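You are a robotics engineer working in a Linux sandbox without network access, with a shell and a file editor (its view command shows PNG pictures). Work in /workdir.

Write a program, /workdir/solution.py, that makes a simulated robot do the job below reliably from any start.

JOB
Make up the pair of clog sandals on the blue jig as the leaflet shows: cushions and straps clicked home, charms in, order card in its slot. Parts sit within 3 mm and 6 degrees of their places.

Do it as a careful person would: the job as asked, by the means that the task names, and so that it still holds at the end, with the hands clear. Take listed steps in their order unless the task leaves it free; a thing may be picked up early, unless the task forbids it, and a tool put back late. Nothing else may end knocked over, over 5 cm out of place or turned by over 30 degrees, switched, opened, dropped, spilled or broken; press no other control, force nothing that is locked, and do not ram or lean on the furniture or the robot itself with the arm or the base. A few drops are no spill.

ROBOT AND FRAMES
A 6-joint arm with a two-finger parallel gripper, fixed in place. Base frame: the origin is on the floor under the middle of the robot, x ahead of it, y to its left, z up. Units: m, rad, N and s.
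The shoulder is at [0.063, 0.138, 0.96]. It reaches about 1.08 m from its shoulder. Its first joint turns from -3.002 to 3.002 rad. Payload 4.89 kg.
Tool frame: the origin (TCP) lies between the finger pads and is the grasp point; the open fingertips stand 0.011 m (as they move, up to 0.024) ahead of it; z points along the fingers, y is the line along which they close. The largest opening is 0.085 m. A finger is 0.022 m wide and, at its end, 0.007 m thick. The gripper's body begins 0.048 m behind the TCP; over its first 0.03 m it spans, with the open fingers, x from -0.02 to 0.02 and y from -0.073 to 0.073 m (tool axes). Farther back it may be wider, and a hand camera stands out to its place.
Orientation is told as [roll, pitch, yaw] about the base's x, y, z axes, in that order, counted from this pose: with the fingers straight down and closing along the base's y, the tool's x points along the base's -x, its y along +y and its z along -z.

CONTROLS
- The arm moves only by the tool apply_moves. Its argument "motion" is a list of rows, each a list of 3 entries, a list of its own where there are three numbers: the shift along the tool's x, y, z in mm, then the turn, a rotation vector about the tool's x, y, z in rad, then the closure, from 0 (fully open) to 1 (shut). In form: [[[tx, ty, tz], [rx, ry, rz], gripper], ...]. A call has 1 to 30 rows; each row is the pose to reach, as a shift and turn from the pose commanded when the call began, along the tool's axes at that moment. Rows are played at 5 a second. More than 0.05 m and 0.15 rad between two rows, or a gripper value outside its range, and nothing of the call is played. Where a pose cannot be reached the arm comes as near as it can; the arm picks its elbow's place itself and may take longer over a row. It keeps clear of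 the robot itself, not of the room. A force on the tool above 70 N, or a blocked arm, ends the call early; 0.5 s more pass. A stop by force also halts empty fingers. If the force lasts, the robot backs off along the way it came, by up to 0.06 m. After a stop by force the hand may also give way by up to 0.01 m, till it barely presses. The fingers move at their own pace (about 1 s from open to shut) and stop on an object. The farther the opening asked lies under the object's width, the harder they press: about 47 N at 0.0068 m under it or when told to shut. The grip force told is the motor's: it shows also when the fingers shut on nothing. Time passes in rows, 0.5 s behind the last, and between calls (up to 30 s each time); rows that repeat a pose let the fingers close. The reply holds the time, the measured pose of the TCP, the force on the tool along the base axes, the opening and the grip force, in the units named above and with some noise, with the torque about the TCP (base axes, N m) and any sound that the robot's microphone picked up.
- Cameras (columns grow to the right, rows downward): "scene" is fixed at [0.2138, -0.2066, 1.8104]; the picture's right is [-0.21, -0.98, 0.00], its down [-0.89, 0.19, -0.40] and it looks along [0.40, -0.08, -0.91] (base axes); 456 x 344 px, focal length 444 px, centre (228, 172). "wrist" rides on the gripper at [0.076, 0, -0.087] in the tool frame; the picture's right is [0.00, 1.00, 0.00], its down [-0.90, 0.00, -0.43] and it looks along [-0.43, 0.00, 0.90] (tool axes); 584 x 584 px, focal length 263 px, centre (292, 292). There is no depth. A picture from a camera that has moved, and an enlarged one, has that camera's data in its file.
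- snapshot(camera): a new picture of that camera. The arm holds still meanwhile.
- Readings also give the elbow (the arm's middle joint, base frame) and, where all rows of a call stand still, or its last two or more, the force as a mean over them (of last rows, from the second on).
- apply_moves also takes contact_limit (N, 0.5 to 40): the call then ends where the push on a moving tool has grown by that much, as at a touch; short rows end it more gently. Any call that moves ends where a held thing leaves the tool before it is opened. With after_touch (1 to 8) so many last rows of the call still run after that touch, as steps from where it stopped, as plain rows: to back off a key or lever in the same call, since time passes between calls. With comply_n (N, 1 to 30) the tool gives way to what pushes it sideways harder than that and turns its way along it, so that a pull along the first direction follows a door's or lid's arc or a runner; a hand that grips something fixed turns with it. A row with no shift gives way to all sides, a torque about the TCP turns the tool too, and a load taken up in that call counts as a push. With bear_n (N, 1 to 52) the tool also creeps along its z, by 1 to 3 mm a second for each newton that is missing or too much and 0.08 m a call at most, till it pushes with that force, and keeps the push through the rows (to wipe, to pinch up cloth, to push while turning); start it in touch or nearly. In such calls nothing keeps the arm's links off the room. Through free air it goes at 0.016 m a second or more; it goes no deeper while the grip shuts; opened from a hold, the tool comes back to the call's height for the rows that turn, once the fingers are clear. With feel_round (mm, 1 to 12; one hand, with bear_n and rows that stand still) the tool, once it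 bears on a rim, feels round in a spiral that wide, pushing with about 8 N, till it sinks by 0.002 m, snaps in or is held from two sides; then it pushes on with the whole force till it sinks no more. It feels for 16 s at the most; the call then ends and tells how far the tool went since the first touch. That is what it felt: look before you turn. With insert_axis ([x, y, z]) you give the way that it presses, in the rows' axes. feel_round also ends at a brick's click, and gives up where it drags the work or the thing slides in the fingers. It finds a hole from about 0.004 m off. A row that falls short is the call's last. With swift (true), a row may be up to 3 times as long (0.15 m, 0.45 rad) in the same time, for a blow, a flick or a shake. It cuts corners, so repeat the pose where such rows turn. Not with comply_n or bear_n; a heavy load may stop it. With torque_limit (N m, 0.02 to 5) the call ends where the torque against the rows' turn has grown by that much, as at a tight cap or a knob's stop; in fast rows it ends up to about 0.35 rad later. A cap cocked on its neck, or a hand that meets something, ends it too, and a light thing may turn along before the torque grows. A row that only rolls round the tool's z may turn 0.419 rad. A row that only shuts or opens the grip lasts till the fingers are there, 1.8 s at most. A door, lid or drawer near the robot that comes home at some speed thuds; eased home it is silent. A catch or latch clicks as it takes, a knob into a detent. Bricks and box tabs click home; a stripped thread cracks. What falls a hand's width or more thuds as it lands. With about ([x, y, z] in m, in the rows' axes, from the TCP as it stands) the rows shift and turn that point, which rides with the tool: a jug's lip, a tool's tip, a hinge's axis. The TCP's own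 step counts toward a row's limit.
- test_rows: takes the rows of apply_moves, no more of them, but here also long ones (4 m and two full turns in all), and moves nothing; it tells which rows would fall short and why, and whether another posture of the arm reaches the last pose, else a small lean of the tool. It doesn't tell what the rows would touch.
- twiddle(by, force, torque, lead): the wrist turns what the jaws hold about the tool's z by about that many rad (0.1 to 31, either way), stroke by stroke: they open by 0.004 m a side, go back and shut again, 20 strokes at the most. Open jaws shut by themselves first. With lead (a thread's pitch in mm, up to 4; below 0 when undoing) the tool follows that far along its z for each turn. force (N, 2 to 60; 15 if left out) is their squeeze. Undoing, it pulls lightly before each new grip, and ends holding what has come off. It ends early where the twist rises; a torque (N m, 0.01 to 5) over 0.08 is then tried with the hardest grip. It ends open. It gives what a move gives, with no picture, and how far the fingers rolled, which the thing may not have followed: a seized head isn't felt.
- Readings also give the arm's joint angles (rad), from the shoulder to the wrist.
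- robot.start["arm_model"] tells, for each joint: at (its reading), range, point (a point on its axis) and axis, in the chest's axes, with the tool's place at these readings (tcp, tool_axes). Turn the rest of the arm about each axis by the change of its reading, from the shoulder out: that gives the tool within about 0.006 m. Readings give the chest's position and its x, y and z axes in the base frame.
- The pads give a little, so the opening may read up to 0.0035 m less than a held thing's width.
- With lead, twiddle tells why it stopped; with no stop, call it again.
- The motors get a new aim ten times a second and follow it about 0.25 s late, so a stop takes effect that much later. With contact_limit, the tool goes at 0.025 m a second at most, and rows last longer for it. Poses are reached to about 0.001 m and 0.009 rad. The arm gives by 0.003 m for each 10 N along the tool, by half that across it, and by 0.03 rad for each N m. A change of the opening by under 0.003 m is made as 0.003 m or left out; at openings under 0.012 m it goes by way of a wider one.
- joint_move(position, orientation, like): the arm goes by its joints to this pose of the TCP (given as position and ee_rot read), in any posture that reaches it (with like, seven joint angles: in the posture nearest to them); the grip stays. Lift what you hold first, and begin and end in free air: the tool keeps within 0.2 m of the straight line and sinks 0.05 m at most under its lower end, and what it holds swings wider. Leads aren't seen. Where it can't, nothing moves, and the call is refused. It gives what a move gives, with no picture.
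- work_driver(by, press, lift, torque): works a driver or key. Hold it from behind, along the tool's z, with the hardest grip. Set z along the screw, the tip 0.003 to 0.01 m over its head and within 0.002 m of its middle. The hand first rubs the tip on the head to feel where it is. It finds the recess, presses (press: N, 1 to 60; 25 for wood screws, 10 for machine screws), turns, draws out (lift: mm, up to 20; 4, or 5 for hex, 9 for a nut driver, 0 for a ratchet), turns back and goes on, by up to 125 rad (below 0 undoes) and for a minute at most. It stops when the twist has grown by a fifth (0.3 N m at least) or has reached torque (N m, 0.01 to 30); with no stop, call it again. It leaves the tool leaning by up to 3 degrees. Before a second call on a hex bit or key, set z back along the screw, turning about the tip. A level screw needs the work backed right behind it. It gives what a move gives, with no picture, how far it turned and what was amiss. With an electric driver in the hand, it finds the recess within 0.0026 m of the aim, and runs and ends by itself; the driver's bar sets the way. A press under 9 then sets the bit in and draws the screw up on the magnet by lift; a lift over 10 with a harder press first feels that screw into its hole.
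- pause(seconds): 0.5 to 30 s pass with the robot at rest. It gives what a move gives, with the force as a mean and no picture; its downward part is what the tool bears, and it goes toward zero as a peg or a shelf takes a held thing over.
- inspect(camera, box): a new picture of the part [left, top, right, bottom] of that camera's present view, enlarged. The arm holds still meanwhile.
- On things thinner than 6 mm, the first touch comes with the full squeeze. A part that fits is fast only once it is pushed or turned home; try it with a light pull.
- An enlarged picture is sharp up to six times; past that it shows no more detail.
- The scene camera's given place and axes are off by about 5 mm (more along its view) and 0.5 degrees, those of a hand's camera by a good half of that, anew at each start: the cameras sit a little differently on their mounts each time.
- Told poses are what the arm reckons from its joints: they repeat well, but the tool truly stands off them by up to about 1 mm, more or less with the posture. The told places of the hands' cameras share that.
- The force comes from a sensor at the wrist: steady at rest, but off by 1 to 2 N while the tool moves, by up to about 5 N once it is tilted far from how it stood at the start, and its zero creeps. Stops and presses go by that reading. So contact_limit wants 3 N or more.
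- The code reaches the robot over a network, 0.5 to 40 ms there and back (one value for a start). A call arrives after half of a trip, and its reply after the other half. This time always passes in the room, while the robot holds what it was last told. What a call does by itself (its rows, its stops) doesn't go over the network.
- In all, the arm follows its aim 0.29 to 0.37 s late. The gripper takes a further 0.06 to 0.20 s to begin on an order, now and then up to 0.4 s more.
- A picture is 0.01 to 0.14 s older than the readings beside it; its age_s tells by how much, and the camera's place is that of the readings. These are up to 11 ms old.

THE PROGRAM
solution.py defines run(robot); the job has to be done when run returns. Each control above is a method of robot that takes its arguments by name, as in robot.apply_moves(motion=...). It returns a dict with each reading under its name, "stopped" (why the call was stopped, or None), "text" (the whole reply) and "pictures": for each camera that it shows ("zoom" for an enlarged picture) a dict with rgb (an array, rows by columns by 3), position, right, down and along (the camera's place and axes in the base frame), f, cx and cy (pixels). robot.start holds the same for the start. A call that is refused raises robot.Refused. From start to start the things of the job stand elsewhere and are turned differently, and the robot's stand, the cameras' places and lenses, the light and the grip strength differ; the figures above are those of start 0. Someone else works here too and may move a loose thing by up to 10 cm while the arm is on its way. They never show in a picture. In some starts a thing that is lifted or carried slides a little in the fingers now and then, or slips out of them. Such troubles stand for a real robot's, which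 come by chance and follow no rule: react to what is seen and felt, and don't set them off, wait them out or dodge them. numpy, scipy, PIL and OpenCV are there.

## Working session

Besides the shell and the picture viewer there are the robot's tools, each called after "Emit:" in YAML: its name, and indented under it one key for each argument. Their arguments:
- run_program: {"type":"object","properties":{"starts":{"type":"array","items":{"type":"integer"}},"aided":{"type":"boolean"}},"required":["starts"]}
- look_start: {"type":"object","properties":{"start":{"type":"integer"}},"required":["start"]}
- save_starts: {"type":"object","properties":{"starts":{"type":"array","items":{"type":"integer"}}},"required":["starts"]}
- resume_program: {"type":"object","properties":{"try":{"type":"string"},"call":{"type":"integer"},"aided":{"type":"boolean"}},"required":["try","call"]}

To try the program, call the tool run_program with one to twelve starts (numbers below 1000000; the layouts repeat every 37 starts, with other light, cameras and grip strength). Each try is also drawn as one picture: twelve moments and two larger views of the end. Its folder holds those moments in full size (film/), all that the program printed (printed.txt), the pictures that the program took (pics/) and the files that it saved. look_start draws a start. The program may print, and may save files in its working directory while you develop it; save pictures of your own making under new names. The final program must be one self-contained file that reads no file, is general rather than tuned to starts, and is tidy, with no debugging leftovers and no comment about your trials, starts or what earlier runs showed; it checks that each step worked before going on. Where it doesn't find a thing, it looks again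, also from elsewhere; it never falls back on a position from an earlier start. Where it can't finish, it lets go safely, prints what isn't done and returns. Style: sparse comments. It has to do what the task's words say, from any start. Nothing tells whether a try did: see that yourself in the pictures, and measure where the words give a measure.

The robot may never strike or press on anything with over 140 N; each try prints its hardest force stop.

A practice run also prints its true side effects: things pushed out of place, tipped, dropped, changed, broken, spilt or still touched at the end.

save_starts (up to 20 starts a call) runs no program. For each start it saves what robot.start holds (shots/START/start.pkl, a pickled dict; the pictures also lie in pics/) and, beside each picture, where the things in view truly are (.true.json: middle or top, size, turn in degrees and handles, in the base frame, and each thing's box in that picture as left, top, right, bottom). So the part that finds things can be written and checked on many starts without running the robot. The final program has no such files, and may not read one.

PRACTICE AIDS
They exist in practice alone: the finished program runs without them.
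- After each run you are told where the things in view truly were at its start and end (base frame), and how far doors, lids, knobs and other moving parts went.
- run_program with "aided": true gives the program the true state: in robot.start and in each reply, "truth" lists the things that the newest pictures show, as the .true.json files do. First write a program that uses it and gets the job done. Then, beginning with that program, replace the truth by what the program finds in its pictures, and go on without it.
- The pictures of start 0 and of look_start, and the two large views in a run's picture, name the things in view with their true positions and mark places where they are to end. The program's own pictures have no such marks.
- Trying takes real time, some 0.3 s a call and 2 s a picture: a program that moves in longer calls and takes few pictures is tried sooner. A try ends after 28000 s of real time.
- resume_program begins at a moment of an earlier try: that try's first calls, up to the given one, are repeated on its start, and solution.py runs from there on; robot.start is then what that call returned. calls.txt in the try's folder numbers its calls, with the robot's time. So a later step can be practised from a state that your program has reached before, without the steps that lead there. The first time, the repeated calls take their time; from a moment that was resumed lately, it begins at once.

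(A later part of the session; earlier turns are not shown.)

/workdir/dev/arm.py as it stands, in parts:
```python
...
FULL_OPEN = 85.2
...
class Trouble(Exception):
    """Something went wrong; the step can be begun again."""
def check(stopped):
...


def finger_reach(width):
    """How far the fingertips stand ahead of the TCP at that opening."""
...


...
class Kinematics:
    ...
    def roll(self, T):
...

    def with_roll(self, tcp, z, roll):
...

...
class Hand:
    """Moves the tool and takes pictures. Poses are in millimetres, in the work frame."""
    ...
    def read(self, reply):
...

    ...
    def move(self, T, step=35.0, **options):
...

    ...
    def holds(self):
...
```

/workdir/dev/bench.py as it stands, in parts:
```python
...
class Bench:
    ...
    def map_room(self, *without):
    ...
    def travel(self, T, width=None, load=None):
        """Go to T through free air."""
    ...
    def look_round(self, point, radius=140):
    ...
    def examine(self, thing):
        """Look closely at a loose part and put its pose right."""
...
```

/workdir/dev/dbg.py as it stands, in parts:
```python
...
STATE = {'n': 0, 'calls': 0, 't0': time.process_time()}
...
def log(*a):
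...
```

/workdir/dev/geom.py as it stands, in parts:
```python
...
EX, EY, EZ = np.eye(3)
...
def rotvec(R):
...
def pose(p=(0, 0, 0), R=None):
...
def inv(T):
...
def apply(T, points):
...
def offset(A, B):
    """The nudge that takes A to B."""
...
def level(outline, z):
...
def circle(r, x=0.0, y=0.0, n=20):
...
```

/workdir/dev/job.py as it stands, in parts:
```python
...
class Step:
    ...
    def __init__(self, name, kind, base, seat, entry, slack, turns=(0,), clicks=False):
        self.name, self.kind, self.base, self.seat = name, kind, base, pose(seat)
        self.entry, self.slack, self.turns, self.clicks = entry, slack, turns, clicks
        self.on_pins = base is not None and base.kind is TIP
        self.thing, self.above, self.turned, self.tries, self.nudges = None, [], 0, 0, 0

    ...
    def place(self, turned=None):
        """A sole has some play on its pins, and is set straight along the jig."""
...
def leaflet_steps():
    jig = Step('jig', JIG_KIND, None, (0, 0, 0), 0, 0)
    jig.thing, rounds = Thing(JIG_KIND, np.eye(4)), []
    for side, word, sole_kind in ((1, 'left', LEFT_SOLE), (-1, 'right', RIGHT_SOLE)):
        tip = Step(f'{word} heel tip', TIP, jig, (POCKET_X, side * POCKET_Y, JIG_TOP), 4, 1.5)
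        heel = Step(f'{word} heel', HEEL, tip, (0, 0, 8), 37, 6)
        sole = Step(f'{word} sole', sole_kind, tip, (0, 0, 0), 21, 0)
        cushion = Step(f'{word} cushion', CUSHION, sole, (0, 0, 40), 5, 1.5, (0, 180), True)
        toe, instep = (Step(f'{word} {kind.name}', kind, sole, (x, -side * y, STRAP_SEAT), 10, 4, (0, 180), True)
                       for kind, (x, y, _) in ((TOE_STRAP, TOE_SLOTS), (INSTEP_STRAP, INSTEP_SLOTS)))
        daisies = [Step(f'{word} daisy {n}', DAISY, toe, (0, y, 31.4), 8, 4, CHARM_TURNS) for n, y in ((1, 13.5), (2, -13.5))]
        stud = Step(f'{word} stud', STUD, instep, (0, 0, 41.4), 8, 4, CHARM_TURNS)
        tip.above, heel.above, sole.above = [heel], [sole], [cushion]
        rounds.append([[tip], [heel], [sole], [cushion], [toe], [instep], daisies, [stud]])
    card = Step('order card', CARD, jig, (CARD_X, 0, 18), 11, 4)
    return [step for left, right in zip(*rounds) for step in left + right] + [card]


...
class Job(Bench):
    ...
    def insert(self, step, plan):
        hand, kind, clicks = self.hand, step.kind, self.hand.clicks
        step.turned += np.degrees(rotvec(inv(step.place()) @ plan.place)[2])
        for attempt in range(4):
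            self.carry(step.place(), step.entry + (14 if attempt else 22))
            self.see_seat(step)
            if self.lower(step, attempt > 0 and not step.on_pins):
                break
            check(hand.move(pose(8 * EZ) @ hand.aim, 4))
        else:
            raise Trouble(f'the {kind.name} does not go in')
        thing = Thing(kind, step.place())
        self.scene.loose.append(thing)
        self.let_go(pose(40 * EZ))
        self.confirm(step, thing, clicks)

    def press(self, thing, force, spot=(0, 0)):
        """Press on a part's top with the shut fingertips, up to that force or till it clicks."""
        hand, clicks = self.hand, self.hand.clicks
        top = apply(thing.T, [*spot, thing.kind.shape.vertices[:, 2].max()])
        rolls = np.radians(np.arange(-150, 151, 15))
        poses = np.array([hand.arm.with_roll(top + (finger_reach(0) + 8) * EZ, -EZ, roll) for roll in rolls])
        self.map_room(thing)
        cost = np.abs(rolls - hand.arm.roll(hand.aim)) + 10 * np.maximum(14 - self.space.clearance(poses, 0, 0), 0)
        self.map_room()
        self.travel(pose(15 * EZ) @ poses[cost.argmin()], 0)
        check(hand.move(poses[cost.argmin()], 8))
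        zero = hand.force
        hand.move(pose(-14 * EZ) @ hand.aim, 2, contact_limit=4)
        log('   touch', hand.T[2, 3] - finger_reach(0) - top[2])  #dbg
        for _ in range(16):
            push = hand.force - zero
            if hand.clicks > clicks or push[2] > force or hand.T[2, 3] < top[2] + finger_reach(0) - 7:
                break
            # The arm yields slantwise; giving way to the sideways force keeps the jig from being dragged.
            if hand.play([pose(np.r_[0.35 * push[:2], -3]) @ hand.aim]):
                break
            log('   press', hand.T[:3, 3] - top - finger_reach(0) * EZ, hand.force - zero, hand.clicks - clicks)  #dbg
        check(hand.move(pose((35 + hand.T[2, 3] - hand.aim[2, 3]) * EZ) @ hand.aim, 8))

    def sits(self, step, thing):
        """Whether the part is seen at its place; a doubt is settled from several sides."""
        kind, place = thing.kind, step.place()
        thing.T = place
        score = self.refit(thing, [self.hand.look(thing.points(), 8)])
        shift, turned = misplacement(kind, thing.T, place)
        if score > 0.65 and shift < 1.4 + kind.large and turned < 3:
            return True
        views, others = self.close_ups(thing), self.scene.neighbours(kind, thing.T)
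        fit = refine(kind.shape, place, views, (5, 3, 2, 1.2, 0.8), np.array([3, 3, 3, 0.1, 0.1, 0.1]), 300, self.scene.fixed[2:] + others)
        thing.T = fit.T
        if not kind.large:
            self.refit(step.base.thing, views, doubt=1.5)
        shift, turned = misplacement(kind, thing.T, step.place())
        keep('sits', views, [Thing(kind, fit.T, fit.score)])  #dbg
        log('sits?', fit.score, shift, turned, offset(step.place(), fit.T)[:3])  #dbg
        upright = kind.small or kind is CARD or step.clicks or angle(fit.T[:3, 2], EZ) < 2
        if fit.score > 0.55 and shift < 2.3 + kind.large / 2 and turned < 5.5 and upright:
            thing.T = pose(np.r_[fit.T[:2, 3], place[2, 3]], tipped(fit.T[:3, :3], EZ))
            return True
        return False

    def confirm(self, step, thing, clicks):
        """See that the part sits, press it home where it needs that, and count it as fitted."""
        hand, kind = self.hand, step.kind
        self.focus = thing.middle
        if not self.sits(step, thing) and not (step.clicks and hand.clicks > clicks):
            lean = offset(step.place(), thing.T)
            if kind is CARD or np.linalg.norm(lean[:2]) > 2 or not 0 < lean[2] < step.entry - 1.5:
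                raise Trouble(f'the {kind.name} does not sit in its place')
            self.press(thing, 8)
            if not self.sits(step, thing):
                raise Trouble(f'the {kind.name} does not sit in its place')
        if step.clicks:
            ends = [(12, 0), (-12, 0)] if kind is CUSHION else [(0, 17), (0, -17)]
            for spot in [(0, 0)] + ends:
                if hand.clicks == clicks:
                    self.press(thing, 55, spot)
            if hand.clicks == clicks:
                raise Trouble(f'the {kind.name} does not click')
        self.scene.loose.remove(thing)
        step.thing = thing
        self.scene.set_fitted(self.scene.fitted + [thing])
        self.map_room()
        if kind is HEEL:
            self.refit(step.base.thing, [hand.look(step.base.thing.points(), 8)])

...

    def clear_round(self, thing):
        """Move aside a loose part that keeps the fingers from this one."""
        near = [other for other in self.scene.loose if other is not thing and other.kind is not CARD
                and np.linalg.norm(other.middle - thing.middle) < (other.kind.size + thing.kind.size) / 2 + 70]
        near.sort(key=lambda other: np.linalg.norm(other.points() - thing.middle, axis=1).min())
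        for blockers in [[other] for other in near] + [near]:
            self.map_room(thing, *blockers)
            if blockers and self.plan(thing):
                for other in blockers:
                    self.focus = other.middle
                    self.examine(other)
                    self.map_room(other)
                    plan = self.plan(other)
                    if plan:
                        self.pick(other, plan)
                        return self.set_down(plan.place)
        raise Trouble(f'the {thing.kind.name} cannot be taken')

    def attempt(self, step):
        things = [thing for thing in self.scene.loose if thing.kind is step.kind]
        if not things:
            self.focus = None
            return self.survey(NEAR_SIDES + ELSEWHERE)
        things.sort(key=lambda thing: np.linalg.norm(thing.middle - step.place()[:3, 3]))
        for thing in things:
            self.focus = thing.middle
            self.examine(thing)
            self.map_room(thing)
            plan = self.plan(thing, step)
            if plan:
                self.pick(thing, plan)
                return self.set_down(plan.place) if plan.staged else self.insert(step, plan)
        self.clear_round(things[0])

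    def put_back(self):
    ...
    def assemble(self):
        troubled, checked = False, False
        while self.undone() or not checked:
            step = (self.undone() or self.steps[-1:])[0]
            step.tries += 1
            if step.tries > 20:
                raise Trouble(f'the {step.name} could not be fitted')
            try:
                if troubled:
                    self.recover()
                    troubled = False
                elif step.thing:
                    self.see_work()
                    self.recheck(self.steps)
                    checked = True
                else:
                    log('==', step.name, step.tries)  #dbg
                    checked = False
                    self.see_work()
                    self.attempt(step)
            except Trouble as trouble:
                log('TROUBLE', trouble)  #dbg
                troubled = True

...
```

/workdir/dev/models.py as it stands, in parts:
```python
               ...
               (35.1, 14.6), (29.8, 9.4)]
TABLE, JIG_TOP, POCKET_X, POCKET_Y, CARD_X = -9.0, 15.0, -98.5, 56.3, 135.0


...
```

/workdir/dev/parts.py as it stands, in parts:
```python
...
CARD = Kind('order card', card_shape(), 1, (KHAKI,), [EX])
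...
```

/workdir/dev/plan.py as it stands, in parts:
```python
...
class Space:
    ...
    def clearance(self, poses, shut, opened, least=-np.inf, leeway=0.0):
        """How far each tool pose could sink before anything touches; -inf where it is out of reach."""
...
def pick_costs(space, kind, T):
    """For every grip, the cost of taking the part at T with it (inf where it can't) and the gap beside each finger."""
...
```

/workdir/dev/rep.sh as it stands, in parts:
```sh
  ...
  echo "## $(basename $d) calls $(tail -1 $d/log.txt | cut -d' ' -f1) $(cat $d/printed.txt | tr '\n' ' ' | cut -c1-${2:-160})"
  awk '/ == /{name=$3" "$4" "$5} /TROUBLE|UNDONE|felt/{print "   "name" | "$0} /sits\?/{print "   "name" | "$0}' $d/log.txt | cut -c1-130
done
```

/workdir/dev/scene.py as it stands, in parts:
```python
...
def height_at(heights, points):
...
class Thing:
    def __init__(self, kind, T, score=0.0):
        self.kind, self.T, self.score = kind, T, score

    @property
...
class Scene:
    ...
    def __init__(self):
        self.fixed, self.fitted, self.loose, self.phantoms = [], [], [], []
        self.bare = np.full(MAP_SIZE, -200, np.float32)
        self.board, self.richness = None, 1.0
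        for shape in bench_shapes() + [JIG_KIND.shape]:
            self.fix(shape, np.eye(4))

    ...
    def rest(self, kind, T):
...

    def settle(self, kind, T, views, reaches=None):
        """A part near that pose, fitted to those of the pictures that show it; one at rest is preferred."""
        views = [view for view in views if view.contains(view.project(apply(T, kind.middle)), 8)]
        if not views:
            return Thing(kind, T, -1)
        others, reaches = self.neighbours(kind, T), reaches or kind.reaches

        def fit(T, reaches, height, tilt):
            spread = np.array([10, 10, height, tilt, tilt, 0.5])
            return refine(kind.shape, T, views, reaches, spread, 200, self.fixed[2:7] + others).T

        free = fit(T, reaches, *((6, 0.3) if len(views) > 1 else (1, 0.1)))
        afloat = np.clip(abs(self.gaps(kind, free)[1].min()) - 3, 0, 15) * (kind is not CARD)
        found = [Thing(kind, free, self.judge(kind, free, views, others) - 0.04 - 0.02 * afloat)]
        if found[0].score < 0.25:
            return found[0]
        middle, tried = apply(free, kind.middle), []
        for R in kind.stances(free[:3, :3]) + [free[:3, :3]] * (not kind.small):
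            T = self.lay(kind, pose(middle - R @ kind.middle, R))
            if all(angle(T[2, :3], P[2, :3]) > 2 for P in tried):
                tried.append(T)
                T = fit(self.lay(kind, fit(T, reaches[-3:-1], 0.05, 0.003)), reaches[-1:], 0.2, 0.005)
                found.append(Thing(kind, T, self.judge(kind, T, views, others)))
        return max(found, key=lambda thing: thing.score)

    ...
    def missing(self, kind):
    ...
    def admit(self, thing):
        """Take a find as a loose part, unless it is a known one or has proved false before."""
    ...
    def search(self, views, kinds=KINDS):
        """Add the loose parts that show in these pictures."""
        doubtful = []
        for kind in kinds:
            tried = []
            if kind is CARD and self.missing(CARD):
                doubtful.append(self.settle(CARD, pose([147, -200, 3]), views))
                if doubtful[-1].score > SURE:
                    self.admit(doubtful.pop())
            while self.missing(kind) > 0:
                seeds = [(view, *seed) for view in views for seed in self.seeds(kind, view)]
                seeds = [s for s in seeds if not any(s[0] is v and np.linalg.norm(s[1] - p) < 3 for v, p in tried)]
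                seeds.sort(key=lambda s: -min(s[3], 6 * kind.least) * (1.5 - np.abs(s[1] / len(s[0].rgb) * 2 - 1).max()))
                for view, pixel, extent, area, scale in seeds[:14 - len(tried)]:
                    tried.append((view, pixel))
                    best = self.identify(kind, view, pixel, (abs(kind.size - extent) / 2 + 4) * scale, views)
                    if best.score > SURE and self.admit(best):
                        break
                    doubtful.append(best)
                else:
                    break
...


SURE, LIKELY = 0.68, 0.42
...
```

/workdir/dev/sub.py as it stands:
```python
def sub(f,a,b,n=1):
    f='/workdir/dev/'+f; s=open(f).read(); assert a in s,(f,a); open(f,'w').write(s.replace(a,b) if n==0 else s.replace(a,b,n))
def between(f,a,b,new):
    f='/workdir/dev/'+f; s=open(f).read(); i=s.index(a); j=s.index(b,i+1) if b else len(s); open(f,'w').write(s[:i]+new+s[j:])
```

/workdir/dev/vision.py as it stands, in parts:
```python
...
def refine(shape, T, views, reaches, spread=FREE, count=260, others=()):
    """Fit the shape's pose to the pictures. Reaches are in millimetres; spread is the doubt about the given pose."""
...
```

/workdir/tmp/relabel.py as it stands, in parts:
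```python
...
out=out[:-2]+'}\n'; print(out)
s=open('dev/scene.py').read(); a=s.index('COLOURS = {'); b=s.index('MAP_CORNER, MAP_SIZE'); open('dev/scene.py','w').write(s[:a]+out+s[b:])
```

```bash
cd /workdir/dev && cat > e1.py <<'E'
from sub import *
sub('models.py', "TABLE, JIG_TOP, POCKET_X, POCKET_Y, CARD_X = -9.0, 15.0, -98.5, 56.3, 135.0", "TABLE, JIG_TOP, POCKET_X, POCKET_Y, CARD_X = -9.0, 15.0, -98.5, 56.3, 135.0\nCARD_RACK = pose([147, -200, 3])")
sub('scene.py', "        self.board, self.richness = None, 1.0\n", "        self.seats = []\n        self.board, self.richness = None, 1.0\n")
sub('scene.py', "    def settle(self, kind, T, views, reaches=None):", '''    def at_seat(self, kind, T):
        """Whether the part stands upright where it is being fitted."""
        return T[2, 2] > 0.98 and any(other is kind and np.linalg.norm((T - seat)[:2, 3]) < 4 for other, seat in self.seats)

    def settle(self, kind, T, views, reaches=None):''')
sub('scene.py', "0, 15) * (kind is not CARD)", "0, 15) * (kind is not CARD and not self.at_seat(kind, free))")
sub('scene.py', """            if kind is CARD and self.missing(CARD):
                doubtful.append(self.settle(CARD, pose([147, -200, 3]), views))
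                if doubtful[-1].score > SURE:
                    self.admit(doubtful.pop())
""", """            for other, seat in self.seats + [(CARD, CARD_RACK)]:
                if other is kind and self.missing(kind) > 0:
                    doubtful.append(self.settle(kind, seat, views))
                    if doubtful[-1].score > SURE:
                        self.admit(doubtful.pop())
""")
sub('scene.py', "        self.kind, self.T, self.score = kind, T, score\n", "        self.kind, self.T, self.score, self.doubted = kind, T, score, False\n")
sub('job.py', "(CARD_X, 0, 18), 11, 4)", "(CARD_X, 0, 16.5), 12.5, 4)")
sub('job.py', "self.thing, self.above, self.turned, self.tries, self.nudges = None, [], 0, 0, 0", "self.thing, self.above, self.turned = None, [], 0\n        self.tries = self.nudges = self.clicks_before = 0")
sub('job.py', "        hand, kind, clicks = self.hand, step.kind, self.hand.clicks\n        step.turned", "        hand, kind = self.hand, step.kind\n        step.turned")
sub('job.py', "        self.confirm(step, thing, clicks)\n", "        self.confirm(step, thing)\n")
sub('job.py', '''    def confirm(self, step, thing, clicks):
        """See that the part sits, press it home where it needs that, and count it as fitted."""
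        hand, kind = self.hand, step.kind
''', '''    def confirm(self, step, thing):
        """See that the part sits, press it home where it needs that, and count it as fitted."""
        hand, kind, clicks = self.hand, step.kind, step.clicks_before
''')
sub('job.py', """        fit = refine(kind.shape, place, views, (5, 3, 2, 1.2, 0.8), np.array([3, 3, 3, 0.1, 0.1, 0.1]), 300, self.scene.fixed[2:] + others)
""", """        fits = (refine(kind.shape, place, views, reaches, np.array([3, 3, 3, 0.1, 0.1, 0.1]), 300, self.scene.fixed[2:] + others)
                for reaches in ((5, 3, 2, 1.2, 0.8), (2.5, 2, 1.2, 0.8)))
        fit = max(fits, key=lambda fit: fit.score)
""")
sub('job.py', "shift < 2.3 + kind.large / 2 and", "shift < 2.3 + (kind.large or kind is CARD) / 2 and")
sub('job.py', """            self.examine(thing)
            self.map_room(thing)
            plan = self.plan(thing, step)
""", """            self.examine(thing)
            if self.scene.at_seat(thing.kind, thing.T) and not thing.doubted:
                thing.doubted = True
                step.turned += thing.kind.small * np.degrees(rotvec(inv(step.place()) @ thing.T)[2])
                return self.confirm(step, thing)
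            self.map_room(thing)
            plan = self.plan(thing, step)
""")
sub('job.py', "        things.sort(key=lambda thing: np.linalg.norm(thing.middle - step.place()[:3, 3]))\n", "        things.sort(key=lambda thing: np.linalg.norm(thing.middle - step.place()[:3, 3]))\n")
sub('job.py', """    def attempt(self, step):
""", """    def attempt(self, step):
        self.scene.seats = [(step.kind, step.place())]
""")
sub('job.py', """            step.tries += 1
""", """            if step.tries == 0:
                step.clicks_before = self.hand.clicks
            step.tries += 1
""")
sub('job.py', """        raise Trouble(f'the {thing.kind.name} cannot be taken')
""", """        self.drag(thing)
""")
sub('job.py', "    def clear_round(self, thing):", '''    def drag(self, thing):
        """Draw a part out of a corner with the shut fingertips."""
        hand, kind, ways = self.hand, thing.kind, []
        self.map_room(thing)
        points = apply(thing.T, kind.dust)
        top = np.r_[points[points[:, 2] > points[:, 2].max() - 1, :2].mean(0), points[:, 2].max()]
        poses = self.fingertips_on(top)
        for shift in level(circle(26, n=16), 0):
            path = [pose(k * shift) for k in (0, 0.25, 0.5, 0.75, 1)]
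            rise = max((height_at(self.space.heights, apply(P, points)) - points[:, 2]).max() for P in path[1:])
            room = np.min([self.space.clearance(P @ poses, 0, 0) for P in path], 0)
            if room.max() > 2:
                handy = pick_costs(self.space, kind, path[-1] @ thing.T)[0].min()
                ways.append((min(handy, 6) + max(rise - 1.5, 0) + self.dice.random(), shift, poses[room.argmax()]))
        self.map_room()
        if not ways:
            raise Trouble(f'the {kind.name} cannot be taken')
        _, shift, T = min(ways, key=lambda way: way[0])
        self.travel(pose(20 * EZ) @ T, 0)
        hand.move(pose(-5 * EZ) @ T, 2, contact_limit=3)
        log('drag', shift, 'touch', offset(T, hand.T)[:3])  #dbg
        hand.move(pose(-1.5 * EZ) @ hand.aim)
        hand.move(pose(shift) @ hand.aim, 3, contact_limit=10)
        log('   dragged', offset(T, hand.T)[:3], hand.force)  #dbg
        check(hand.move(pose(30 * EZ) @ hand.aim, 8))
        self.look_round(top)

    def clear_round(self, thing):''')
sub('job.py', """        rolls = np.radians(np.arange(-150, 151, 15))
        poses = np.array([hand.arm.with_roll(top + (finger_reach(0) + 8) * EZ, -EZ, roll) for roll in rolls])
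        self.map_room(thing)
        cost = np.abs(rolls - hand.arm.roll(hand.aim)) +""", """        poses = self.fingertips_on(top + 8 * EZ)
        self.map_room(thing)
        cost = np.abs(hand.arm.roll(poses) - hand.arm.roll(hand.aim)) +""")
sub('job.py', "    def press(self, thing, force, spot=(0, 0)):", '''    def fingertips_on(self, point):
        """Upright poses, all the way round, with the shut fingertips on that point."""
        return np.array([self.hand.arm.with_roll(point + finger_reach(0) * EZ, -EZ, roll) for roll in np.radians(range(-150, 151, 15))])

    def press(self, thing, force, spot=(0, 0)):''')
open('drop.py','w').write('''
DROP = 0.16
plain_play = Hand.play


def dropping_play(self, poses, width=None, **options):
    job = STATE.get('job')
    if job and 'rng' not in STATE:
        STATE['rng'] = np.random.default_rng(int(self.robot.start['pictures']['wrist']['rgb'].sum()) + SEED)
    rng = STATE.get('rng')
    if job and job.held and job.held.kind is not CARD and len(poses) >= 4 and not options and poses[0] is not poses[1] and poses[-1][2, 3] > 30 \\
            and STATE.get('drops', 0) < 7 and self.holds() and rng.random() < DROP * (1 if len(poses) > 7 else 0.35):
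        k = int(rng.integers(1, min(len(poses), 27)))
        STATE['drops'] = STATE.get('drops', 0) + 1
        back = inv(self.aim)
        rows = [[(back @ T)[:3, 3].tolist(), rotvec(back @ T).tolist(), float(np.clip(1 - (self.asked if i < k else self.width + 8) / FULL_OPEN, 0, 1))]
                for i, T in enumerate((poses + poses[-1:] * 3)[:k + 3])]
        self.read(self.robot.apply_moves(motion=rows))
        self.aim = self.T
        self.rest(1.0)
        plain_play(self, [self.aim] * 2)
        log('DROPPED', job.held.kind.name, apply(self.T, job.held.middle), 'holds', self.holds())
        return 'injected drop'
    return plain_play(self, poses, width, **options)


Hand.play = dropping_play
SEED = 0
''')
E
python3 e1.py; rm e1.py; cd ..; sed -i 's#/TROUBLE|UNDONE|felt/#/TROUBLE|UNDONE|DROPPED|drag/#; s# /sits\\?/{print "   "name" | "$0}##' dev/rep.sh; cat dev/rep.sh; python3 dev/build.py drop.py && python3 tmp/names.py; grep -c "heard" runs/021_*/text.txt
```

```text
#!/bin/bash
# usage: rep.sh 017  -> short report per start
for d in /workdir/runs/$1_start*; do
  echo "## $(basename $d) calls $(tail -1 $d/log.txt | cut -d' ' -f1) $(cat $d/printed.txt | tr '\n' ' ' | cut -c1-${2:-160})"
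  awk '/ == /{name=$3" "$4" "$5} /TROUBLE|UNDONE|DROPPED|drag/{print "   "name" | "$0}' $d/log.txt | cut -c1-130
done
2217 lines
undefined set()
unused set() set()
runs/021_start10/text.txt:6
runs/021_start14/text.txt:6
runs/021_start15/text.txt:6
runs/021_start16/text.txt:6
runs/021_start18/text.txt:6
runs/021_start38/text.txt:6
runs/021_start39/text.txt:6
runs/021_start40/text.txt:6
runs/021_start41/text.txt:6
runs/021_start43/text.txt:6
runs/021_start44/text.txt:6
runs/021_start45/text.txt:6
```

Emit:
run_program:
  starts: [46,47,48,49,50,51,52,53,54,55,56,37]
  aided: true

```text
start 46: the program ran to its end; ended at 1803 s after 812 calls; force stops 0; side effects: none; picture: runs/022_start46/film.png
truly, at the start (base frame, m): pinned heel tip middle [0.605, 0.125, 0.771], turned 149.0 degrees; clog heel middle [0.744, 0.093, 0.757], turned -26.0 degrees; left clog sole middle [0.615, -0.056, 0.769], turned -45.0 degrees; daisy charm middle [0.754, -0.141, 0.759], turned 50.0 degrees; daisy charm middle [0.891, -0.098, 0.75], turned 170.0 degrees; stud charm middle [0.692, 0.049, 0.759], turned -54.0 degrees; pinned heel tip middle [0.147, -0.516, 0.769], turned -124.0 degrees; clog heel middle [0.269, -0.416, 0.757], turned 69.0 degrees; right clog sole middle [0.332, -0.34, 0.769], turned -45.0 degrees; daisy charm middle [0.423, -0.53, 0.759], turned -124.0 degrees; stud charm middle [0.334, -0.634, 0.759], turned 132.0 degrees; order card middle [0.457, -0.464, 0.774], turned -135.0 degrees; heel cushion middle [0.661, 0.194, 0.753], turned -65.0 degrees; heel cushion middle [0.144, -0.368, 0.753], turned 62.0 degrees; toe strap middle [0.858, -0.005, 0.769], turned -47.0 degrees; toe strap middle [0.219, -0.479, 0.764], turned -99.0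 degrees
truly, at the end (base frame, m): pinned heel tip middle [0.465, -0.109, 0.785], turned -45.0 degrees; clog heel middle [0.465, -0.109, 0.779], turned -45.0 degrees; left clog sole middle [0.527, -0.172, 0.783], turned -45.0 degrees; daisy charm middle [0.586, -0.216, 0.817], turned 91.0 degrees; daisy charm middle [0.492, -0.31, 0.817], turned 139.0 degrees; stud charm middle [0.547, -0.187, 0.827], turned 98.0 degrees; pinned heel tip middle [0.386, -0.189, 0.785], turned -45.0 degrees; clog heel middle [0.387, -0.189, 0.779], turned -45.0 degrees; right clog sole middle [0.449, -0.251, 0.783], turned -45.0 degrees; daisy charm middle [0.567, -0.235, 0.817], turned -3.0 degrees; daisy charm middle [0.512, -0.29, 0.817], turned -1.0 degrees; stud charm middle [0.464, -0.271, 0.827], turned -140.0 degrees; order card middle [0.591, -0.315, 0.787], turned -135.0 degrees; heel cushion middle [0.465, -0.11, 0.808], turned 135.0 degrees; heel cushion middle [0.386, -0.189, 0.808], turned 135.0 degrees; toe strap middle [0.576, -0.225, 0.795], turned 135.0 degrees
The sandals are made up.

start 47: the simulator could not run this start; take another

start 48: the simulator could not run this start; take another

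start 49: the simulator could not run this start; take another

start 50: the simulator could not run this start; take another

start 51: the program ran to its end; ended at 2182 s after 1050 calls; force stops 0; side effects: none; picture: runs/022_start51/film.png
truly, at the start (base frame, m): pinned heel tip middle [0.795, -0.018, 0.771], turned -45.0 degrees; clog heel middle [0.859, -0.081, 0.757], turned -45.0 degrees; left clog sole middle [0.792, -0.162, 0.769], turned -45.0 degrees; daisy charm middle [0.864, 0.131, 0.75], turned 161.0 degrees; daisy charm middle [0.897, 0.021, 0.759], turned 90.0 degrees; stud charm middle [0.899, -0.282, 0.759], turned 163.0 degrees; pinned heel tip middle [0.333, -0.438, 0.771], turned -173.0 degrees; clog heel middle [0.234, -0.52, 0.755], turned 70.0 degrees; right clog sole middle [0.509, -0.446, 0.769], turned -45.0 degrees; daisy charm middle [0.593, -0.562, 0.759], turned -44.0 degrees; daisy charm middle [0.499, -0.66, 0.759], turned -69.0 degrees; stud charm middle [0.44, -0.576, 0.759], turned -55.0 degrees; order card middle [0.633, -0.57, 0.774], turned -135.0 degrees; heel cushion middle [0.825, 0.062, 0.753], turned -111.0 degrees; heel cushion middle [0.341, -0.59, 0.753], turned 118.0 degrees; toe strap middle [0.922, -0.055, 0.764], turned -137.0 degrees
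truly, at the end (base frame, m): pinned heel tip middle [0.642, -0.216, 0.785], turned -45.0 degrees; clog heel middle [0.642, -0.216, 0.779], turned -44.0 degrees; left clog sole middle [0.705, -0.279, 0.783], turned -45.0 degrees; daisy charm middle [0.864, 0.131, 0.75], turned 161.0 degrees; daisy charm middle [0.897, 0.021, 0.759], turned 90.0 degrees; stud charm middle [0.899, -0.282, 0.759], turned 163.0 degrees; pinned heel tip middle [0.563, -0.295, 0.785], turned -45.0 degrees; clog heel middle [0.563, -0.296, 0.779], turned -45.0 degrees; right clog sole middle [0.626, -0.358, 0.783], turned -45.0 degrees; daisy charm middle [0.593, -0.562, 0.759], turned -44.0 degrees; daisy charm middle [0.499, -0.66, 0.759], turned -69.0 degrees; stud charm middle [0.44, -0.576, 0.759], turned -55.0 degrees; order card middle [0.633, -0.57, 0.774], turned -135.0 degrees; heel cushion middle [0.642, -0.216, 0.808], turned 135.0 degrees; heel cushion middle [0.563, -0.296, 0.808], turned 135.0 degrees; toe strap middle [0.755, -0.332, 0.795], turned -45.0 degrees
Stopped: the right toe strap could not be fitted
Traceback (most recent call last):
  File "solution.py", line 2094, in run
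    job.assemble()
    ~~~~~~~~~~~~^^
  File "solution.py", line 2057, in assemble
    raise Trouble(f'the {step.name} could not be fitted')
<run_path>.Trouble: the right toe strap could not be fitted
Not done: right toe strap, left instep strap, right instep strap, left daisy 1, left daisy 2, right daisy 1, right daisy 2, left stud, right stud, order card

start 52: the program ran to its end; ended at 1477 s after 755 calls; force stops 0; side effects: none; picture: runs/022_start52/film.png
truly, at the start (base frame, m): pinned heel tip middle [0.715, 0.173, 0.771], turned -121.0 degrees; clog heel middle [0.757, -0.066, 0.757], turned -134.0 degrees; left clog sole middle [0.651, -0.092, 0.769], turned -45.0 degrees; daisy charm middle [0.637, 0.037, 0.759], turned 119.0 degrees; daisy charm middle [0.693, 0.032, 0.759], turned -56.0 degrees; pinned heel tip middle [0.206, -0.345, 0.771], turned 146.0 degrees; clog heel middle [0.286, -0.442, 0.757], turned -45.0 degrees; right clog sole middle [0.367, -0.375, 0.769], turned -45.0 degrees; daisy charm middle [0.279, -0.69, 0.75], turned -3.0 degrees; daisy charm middle [0.211, -0.491, 0.759], turned 151.0 degrees; stud charm middle [0.344, -0.731, 0.75], turned 164.0 degrees; order card middle [0.492, -0.499, 0.774], turned -135.0 degrees; heel cushion middle [0.697, -0.02, 0.753], turned -164.0 degrees; heel cushion middle [0.245, -0.508, 0.753], turned -36.0 degrees; toe strap middle [0.624, 0.119, 0.758], turned 135.0 degrees; toe strap middle [0.348, -0.514, 0.769], turned -45.0 degrees
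truly, at the end (base frame, m): clog heel middle [0.501, -0.145, 0.779], turned -45.0 degrees; left clog sole middle [0.564, -0.208, 0.783], turned -45.0 degrees; daisy charm middle [0.637, 0.037, 0.759], turned 119.0 degrees; daisy charm middle [0.693, 0.032, 0.759], turned -56.0 degrees; clog heel middle [0.422, -0.224, 0.779], turned -45.0 degrees; right clog sole middle [0.484, -0.286, 0.783], turned -44.0 degrees; daisy charm middle [0.279, -0.69, 0.75], turned -3.0 degrees; daisy charm middle [0.211, -0.491, 0.759], turned 151.0 degrees; stud charm middle [0.344, -0.731, 0.75], turned 164.0 degrees; order card middle [0.492, -0.499, 0.774], turned -135.0 degrees; heel cushion middle [0.501, -0.146, 0.808], turned 133.0 degrees; heel cushion middle [0.422, -0.224, 0.808], turned -45.0 degrees; toe strap middle [0.545, -0.314, 0.793], turned -45.0 degrees; toe strap middle [0.613, -0.261, 0.795], turned -45.0 degrees; instep strap middle [0.773, -0.227, 0.761], turned -28.0 degrees; instep strap middle [0.413, -0.609, 0.761], turned -47.0 degrees
Stopped: the right toe strap could not be fitted
Traceback (most recent call last):
  File "solution.py", line 2094, in run
    job.assemble()
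    ~~~~~~~~~~~~^^
  File "solution.py", line 2057, in assemble
    raise Trouble(f'the {step.name} could not be fitted')
<run_path>.Trouble: the right toe strap could not be fitted
Not done: right toe strap, left instep strap, right instep strap, left daisy 1, left daisy 2, right daisy 1, right daisy 2, left stud, right stud, order card

start 53: the simulator could not run this start; take another

start 54: the program ran to its end; ended at 2322 s after 1106 calls; force stops 0; side effects: none; picture: runs/022_start54/film.png
truly, at the start (base frame, m): pinned heel tip middle [0.514, -0.038, 0.771], turned -159.0 degrees; clog heel middle [0.665, -0.101, 0.757], turned 64.0 degrees; left clog sole middle [0.545, -0.198, 0.769], turned -45.0 degrees; daisy charm middle [0.837, -0.162, 0.757], turned 85.0 degrees; daisy charm middle [0.732, -0.213, 0.759], turned -60.0 degrees; stud charm middle [0.692, -0.034, 0.759], turned 142.0 degrees; pinned heel tip middle [0.115, -0.457, 0.771], turned 148.0 degrees; clog heel middle [0.22, -0.585, 0.757], turned 148.0 degrees; right clog sole middle [0.261, -0.481, 0.769], turned -45.0 degrees; daisy charm middle [0.317, -0.707, 0.759], turned -61.0 degrees; daisy charm middle [0.197, -0.656, 0.759], turned 3.0 degrees; stud charm middle [0.231, -0.678, 0.759], turned -32.0 degrees; order card middle [0.386, -0.605, 0.774], turned -135.0 degrees; heel cushion middle [0.596, 0.002, 0.753], turned -170.0 degrees; heel cushion middle [0.037, -0.489, 0.753], turned 99.0 degrees; toe strap middle [0.684, -0.179, 0.769], turned -45.0 degrees
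truly, at the end (base frame, m): pinned heel tip middle [0.393, -0.252, 0.785], turned -45.0 degrees; clog heel middle [0.394, -0.252, 0.779], turned -44.0 degrees; left clog sole middle [0.458, -0.313, 0.783], turned -44.0 degrees; daisy charm middle [0.498, -0.376, 0.817], turned -81.0 degrees; daisy charm middle [0.517, -0.357, 0.817], turned -134.0 degrees; stud charm middle [0.477, -0.328, 0.827], turned 92.0 degrees; clog heel middle [0.314, -0.33, 0.779], turned -44.0 degrees; right clog sole middle [0.377, -0.391, 0.783], turned -44.0 degrees; daisy charm middle [0.422, -0.448, 0.817], turned 46.0 degrees; daisy charm middle [0.44, -0.429, 0.817], turned 135.0 degrees; stud charm middle [0.392, -0.41, 0.827], turned -177.0 degrees; order card middle [0.519, -0.456, 0.787], turned -134.0 degrees; heel cushion middle [0.394, -0.252, 0.808], turned 135.0 degrees; heel cushion middle [0.314, -0.33, 0.808], turned -45.0 degrees; toe strap middle [0.508, -0.366, 0.795], turned -44.0 degrees; toe strap middle [0.431, -0.439, 0.795], turned 136.0 degrees
The sandals are made up.

start 55: the simulator could not run this start; take another

start 56: the program ran to its end; ended at 1791 s after 834 calls; force stops 0; side effects: none; picture: runs/022_start56/film.png
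truly, at the start (base frame, m): pinned heel tip middle [0.762, -0.129, 0.771], turned 129.0 degrees; clog heel middle [0.809, -0.055, 0.757], turned -61.0 degrees; left clog sole middle [0.686, -0.198, 0.769], turned -45.0 degrees; daisy charm middle [0.737, 0.054, 0.759], turned 53.0 degrees; daisy charm middle [0.846, -0.23, 0.759], turned 68.0 degrees; stud charm middle [0.844, 0.001, 0.75], turned -30.0 degrees; pinned heel tip middle [0.251, -0.459, 0.771], turned -154.0 degrees; clog heel middle [0.359, -0.625, 0.757], turned 141.0 degrees; right clog sole middle [0.403, -0.481, 0.769], turned -45.0 degrees; daisy charm middle [0.283, -0.73, 0.75], turned -53.0 degrees; daisy charm middle [0.346, -0.774, 0.748], turned -73.0 degrees; stud charm middle [0.215, -0.588, 0.759], turned 11.0 degrees; order card middle [0.527, -0.605, 0.774], turned -135.0 degrees; heel cushion middle [0.582, -0.082, 0.752], turned -130.0 degrees; heel cushion middle [0.246, -0.646, 0.753], turned -175.0 degrees; toe strap middle [0.693, -0.019, 0.764], turned 175.0 degrees
truly, at the end (base frame, m): pinned heel tip middle [0.535, -0.249, 0.785], turned -46.0 degrees; clog heel middle [0.535, -0.249, 0.779], turned -45.0 degrees; left clog sole middle [0.597, -0.311, 0.783], turned -46.0 degrees; daisy charm middle [0.636, -0.374, 0.817], turned -161.0 degrees; daisy charm middle [0.655, -0.355, 0.817], turned 90.0 degrees; stud charm middle [0.617, -0.326, 0.827], turned 136.0 degrees; pinned heel tip middle [0.455, -0.329, 0.785], turned -45.0 degrees; right clog sole middle [0.517, -0.391, 0.783], turned -45.0 degrees; daisy charm middle [0.561, -0.449, 0.817], turned 139.0 degrees; daisy charm middle [0.58, -0.431, 0.817], turned 0.0 degrees; stud charm middle [0.532, -0.411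, 0.827], turned -49.0 degrees; order card middle [0.66, -0.456, 0.787], turned -135.0 degrees; heel cushion middle [0.535, -0.249, 0.808], turned 135.0 degrees; heel cushion middle [0.455, -0.329, 0.808], turned -45.0 degrees; toe strap middle [0.646, -0.365, 0.795], turned -46.0 degrees; toe strap middle [0.571, -0.44, 0.795], turned 135.0 degrees
The sandals are made up.

start 37: the simulator could not run this start; take another
```

```bash
cd /workdir; ls -d runs/022*; dev/rep.sh 022 30 | grep -v "injected" | cut -c1-118 | awk 'BEGIN{n=0} /^##/{n=0} {n++; if(n<=20) print}'
```

```text
runs/022_start37
runs/022_start46
runs/022_start47
runs/022_start48
runs/022_start49
runs/022_start50
runs/022_start51
runs/022_start52
runs/022_start53
runs/022_start54
runs/022_start55
runs/022_start56
## 022_start37 calls c15 
## 022_start46 calls c810 The sandals are made up. 
   left heel 1 | c105 DROPPED heel [-43.9 397.0 52.9] holds False
   right sole 1 | c189 TROUBLE stopped in row 7: the held thing left the tool; the commanded pose is now the measured 
   right sole 3 | c209 DROPPED right sole [-14.3 -87.8 89.2] holds False
   left instep strap | c377 DROPPED instep strap [71.1 206.0 128.2] holds False
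   left daisy 1 | c463 DROPPED daisy [104.6 177.6 84.7] holds False
   left daisy 2 | c513 DROPPED daisy [145.4 -202.2 82.5] holds False
   right daisy 1 | c560 DROPPED daisy [128.2 150.6 88.6] holds False
   right daisy 1 | c600 DROPPED daisy [-63.2 -280.0 35.6] holds False
   left stud 1 | c705 TROUBLE stopped in row 11: the held thing left the tool; the commanded pose is now the measured 
## 022_start47 calls c15 
## 022_start48 calls c35 
## 022_start49 calls c15 
## 022_start50 calls c35 
## 022_start51 calls c1048 Stopped: the right toe strap c
   right cushion 1 | c215 DROPPED cushion [-47.8 -421.1 30.4] holds False
   left toe strap | c279 DROPPED toe strap [-46.4 -258.5 92.7] holds False
   left toe strap | c299 DROPPED toe strap [-52.5 -258.7 92.0] holds False
   left toe strap | c337 DROPPED toe strap [63.8 53.7 79.6] holds False
   left toe strap | c367 TROUBLE the arm fell short
   left toe strap | c388 DROPPED toe strap [-63.4 223.6 90.6] holds False
   left toe strap | c408 DROPPED toe strap [-65.4 -39.4 111.9] holds False
## 022_start52 calls c753 Stopped: the right toe strap c
   right toe strap | c300 DROPPED toe strap [63.5 -51.4 78.8] holds False
   right toe strap | c312 TROUBLE the toe strap is not where it was seen
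   right toe strap | c354 TROUBLE the toe strap is not where it was seen
## 022_start53 calls c15 
## 022_start54 calls c1104 The sandals are made up. 
   right heel tip | c74 DROPPED heel tip [-147.1 -272.7 83.3] holds False
   right heel tip | c120 TROUBLE the heel tip does not sit in its place
   right heel tip | c137 TROUBLE the heel tip does not sit in its place
   right heel tip | c208 TROUBLE the heel tip does not sit in its place
   right heel tip | c225 TROUBLE the heel tip does not sit in its place
   left heel 1 | c315 TROUBLE the heel does not go in
   right heel 1 | c370 DROPPED heel [-17.5 -220.9 71.3] holds False
   right toe strap | c596 DROPPED toe strap [49.2 -101.0 107.9] holds False
   right toe strap | c616 DROPPED toe strap [67.8 -97.3 96.0] holds False
   right toe strap | c654 DROPPED toe strap [-54.2 169.2 113.1] holds False
   left instep strap | c721 DROPPED instep strap [163.2 322.8 75.0] holds False
   right daisy 2 | c944 DROPPED daisy [81.5 -114.5 94.0] holds False
## 022_start55 calls c15 
## 022_start56 calls c832 The sandals are made up. 
   left cushion 1 | c210 DROPPED cushion [-99.4 57.0 87.5] holds False
   left toe strap | c277 DROPPED toe strap [-92.9 255.4 112.8] holds False
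   left toe strap | c296 DROPPED toe strap [-99.8 233.4 44.7] holds False
   left toe strap | c333 DROPPED toe strap [-120.3 298.8 40.8] holds True
   right toe strap | c393 DROPPED toe strap [46.9 -51.7 117.8] holds False
   left daisy 2 | c595 DROPPED daisy [-7.2 148.7 97.8] holds False
   left stud 1 | c692 TROUBLE stopped in row 9: the held thing left the tool; the commanded pose is now the measured o
```

```bash
cd /workdir; ls dev runs; wc -l dev/*.py; cat dev/build.py
```

```text
dev:
arm.py
base.py
bench.py
build.py
data.py
dbg.py
dbgfmt.py
drop.py
ex1.py
ex2.py
ex3.py
ex4.py
ex5.py
geom.py
job.py
mfit.py
models.py
parts.py
plan.py
rep.sh
scene.py
shots.py
slides.py
stats.py
sub.py
survey.py
vision.py

runs:
002_start1
003_start0
004_start0
005_start0
006_start0
007_start0
008_start0
009_start13
009_start2
010_start0
010_start1
010_start2
010_start3
010_start4
010_start5
010_start6
010_start7
010_start8
010_start9
011_start3
012_start3
013_start3
014_start0
014_start1
014_start2
014_start4
014_start5
014_start6
015_start1
015_start5
016_start1
016_start4
016_start5
017_start0
017_start1
017_start10
017_start11
017_start2
017_start3
017_start4
017_start5
017_start6
017_start7
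017_start8
017_start9
018_start0
018_start10
018_start12
018_start13
018_start14
018_start15
018_start16
018_start17
018_start18
018_start19
018_start42
018_start44
019_start0
020_start0
021_start10
021_start14
021_start15
021_start16
021_start18
021_start38
021_start39
021_start40
021_start41
021_start43
021_start44
021_start45
022_start37
022_start46
022_start47
022_start48
022_start49
022_start50
022_start51
022_start52
022_start53
022_start54
022_start55
022_start56
   209 dev/arm.py
    35 dev/base.py
   186 dev/bench.py
    15 dev/build.py
    13 dev/data.py
    85 dev/dbg.py
     9 dev/dbgfmt.py
    28 dev/drop.py
    23 dev/ex1.py
    31 dev/ex2.py
    38 dev/ex3.py
     8 dev/ex4.py
    29 dev/ex5.py
   267 dev/geom.py
   519 dev/job.py
    61 dev/mfit.py
   125 dev/models.py
    57 dev/parts.py
   180 dev/plan.py
   356 dev/scene.py
    43 dev/shots.py
    10 dev/slides.py
    16 dev/stats.py
     4 dev/sub.py
   101 dev/survey.py
    99 dev/vision.py
  2547 total
import sys,re,os
os.chdir('/workdir/dev')
final='--final' in sys.argv; extra=[a for a in sys.argv[1:] if a!='--final']
mods=[m for m in['geom','models','parts','vision','scene','arm','plan','survey','bench','job'] if os.path.exists(m+'.py')]
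head=open('head.py').read() if os.path.exists('head.py') else ''
body=[]
for f in [m+'.py' for m in mods]+([] if final else ['dbg.py'])+extra:
    s=open(f).read()
    s=re.sub(r'^from (geom|models|parts|scene|vision|arm|plan|survey|bench|job) import \*\n','',s,flags=re.M)
    if head and f[:-3] in mods: s=re.sub(r'^(import|from) .*\n','',s,flags=re.M)
    if final: s=re.sub(r'^.*#dbg\n','',s,flags=re.M)
    body.append(s.strip('\n'))
open('/workdir/solution.py','w').write(head+'\n\n\n'.join(body)+'\n')
compile(open('/workdir/solution.py').read(),'solution.py','exec')
print(sum(1 for _ in open('/workdir/solution.py')),'lines')
```

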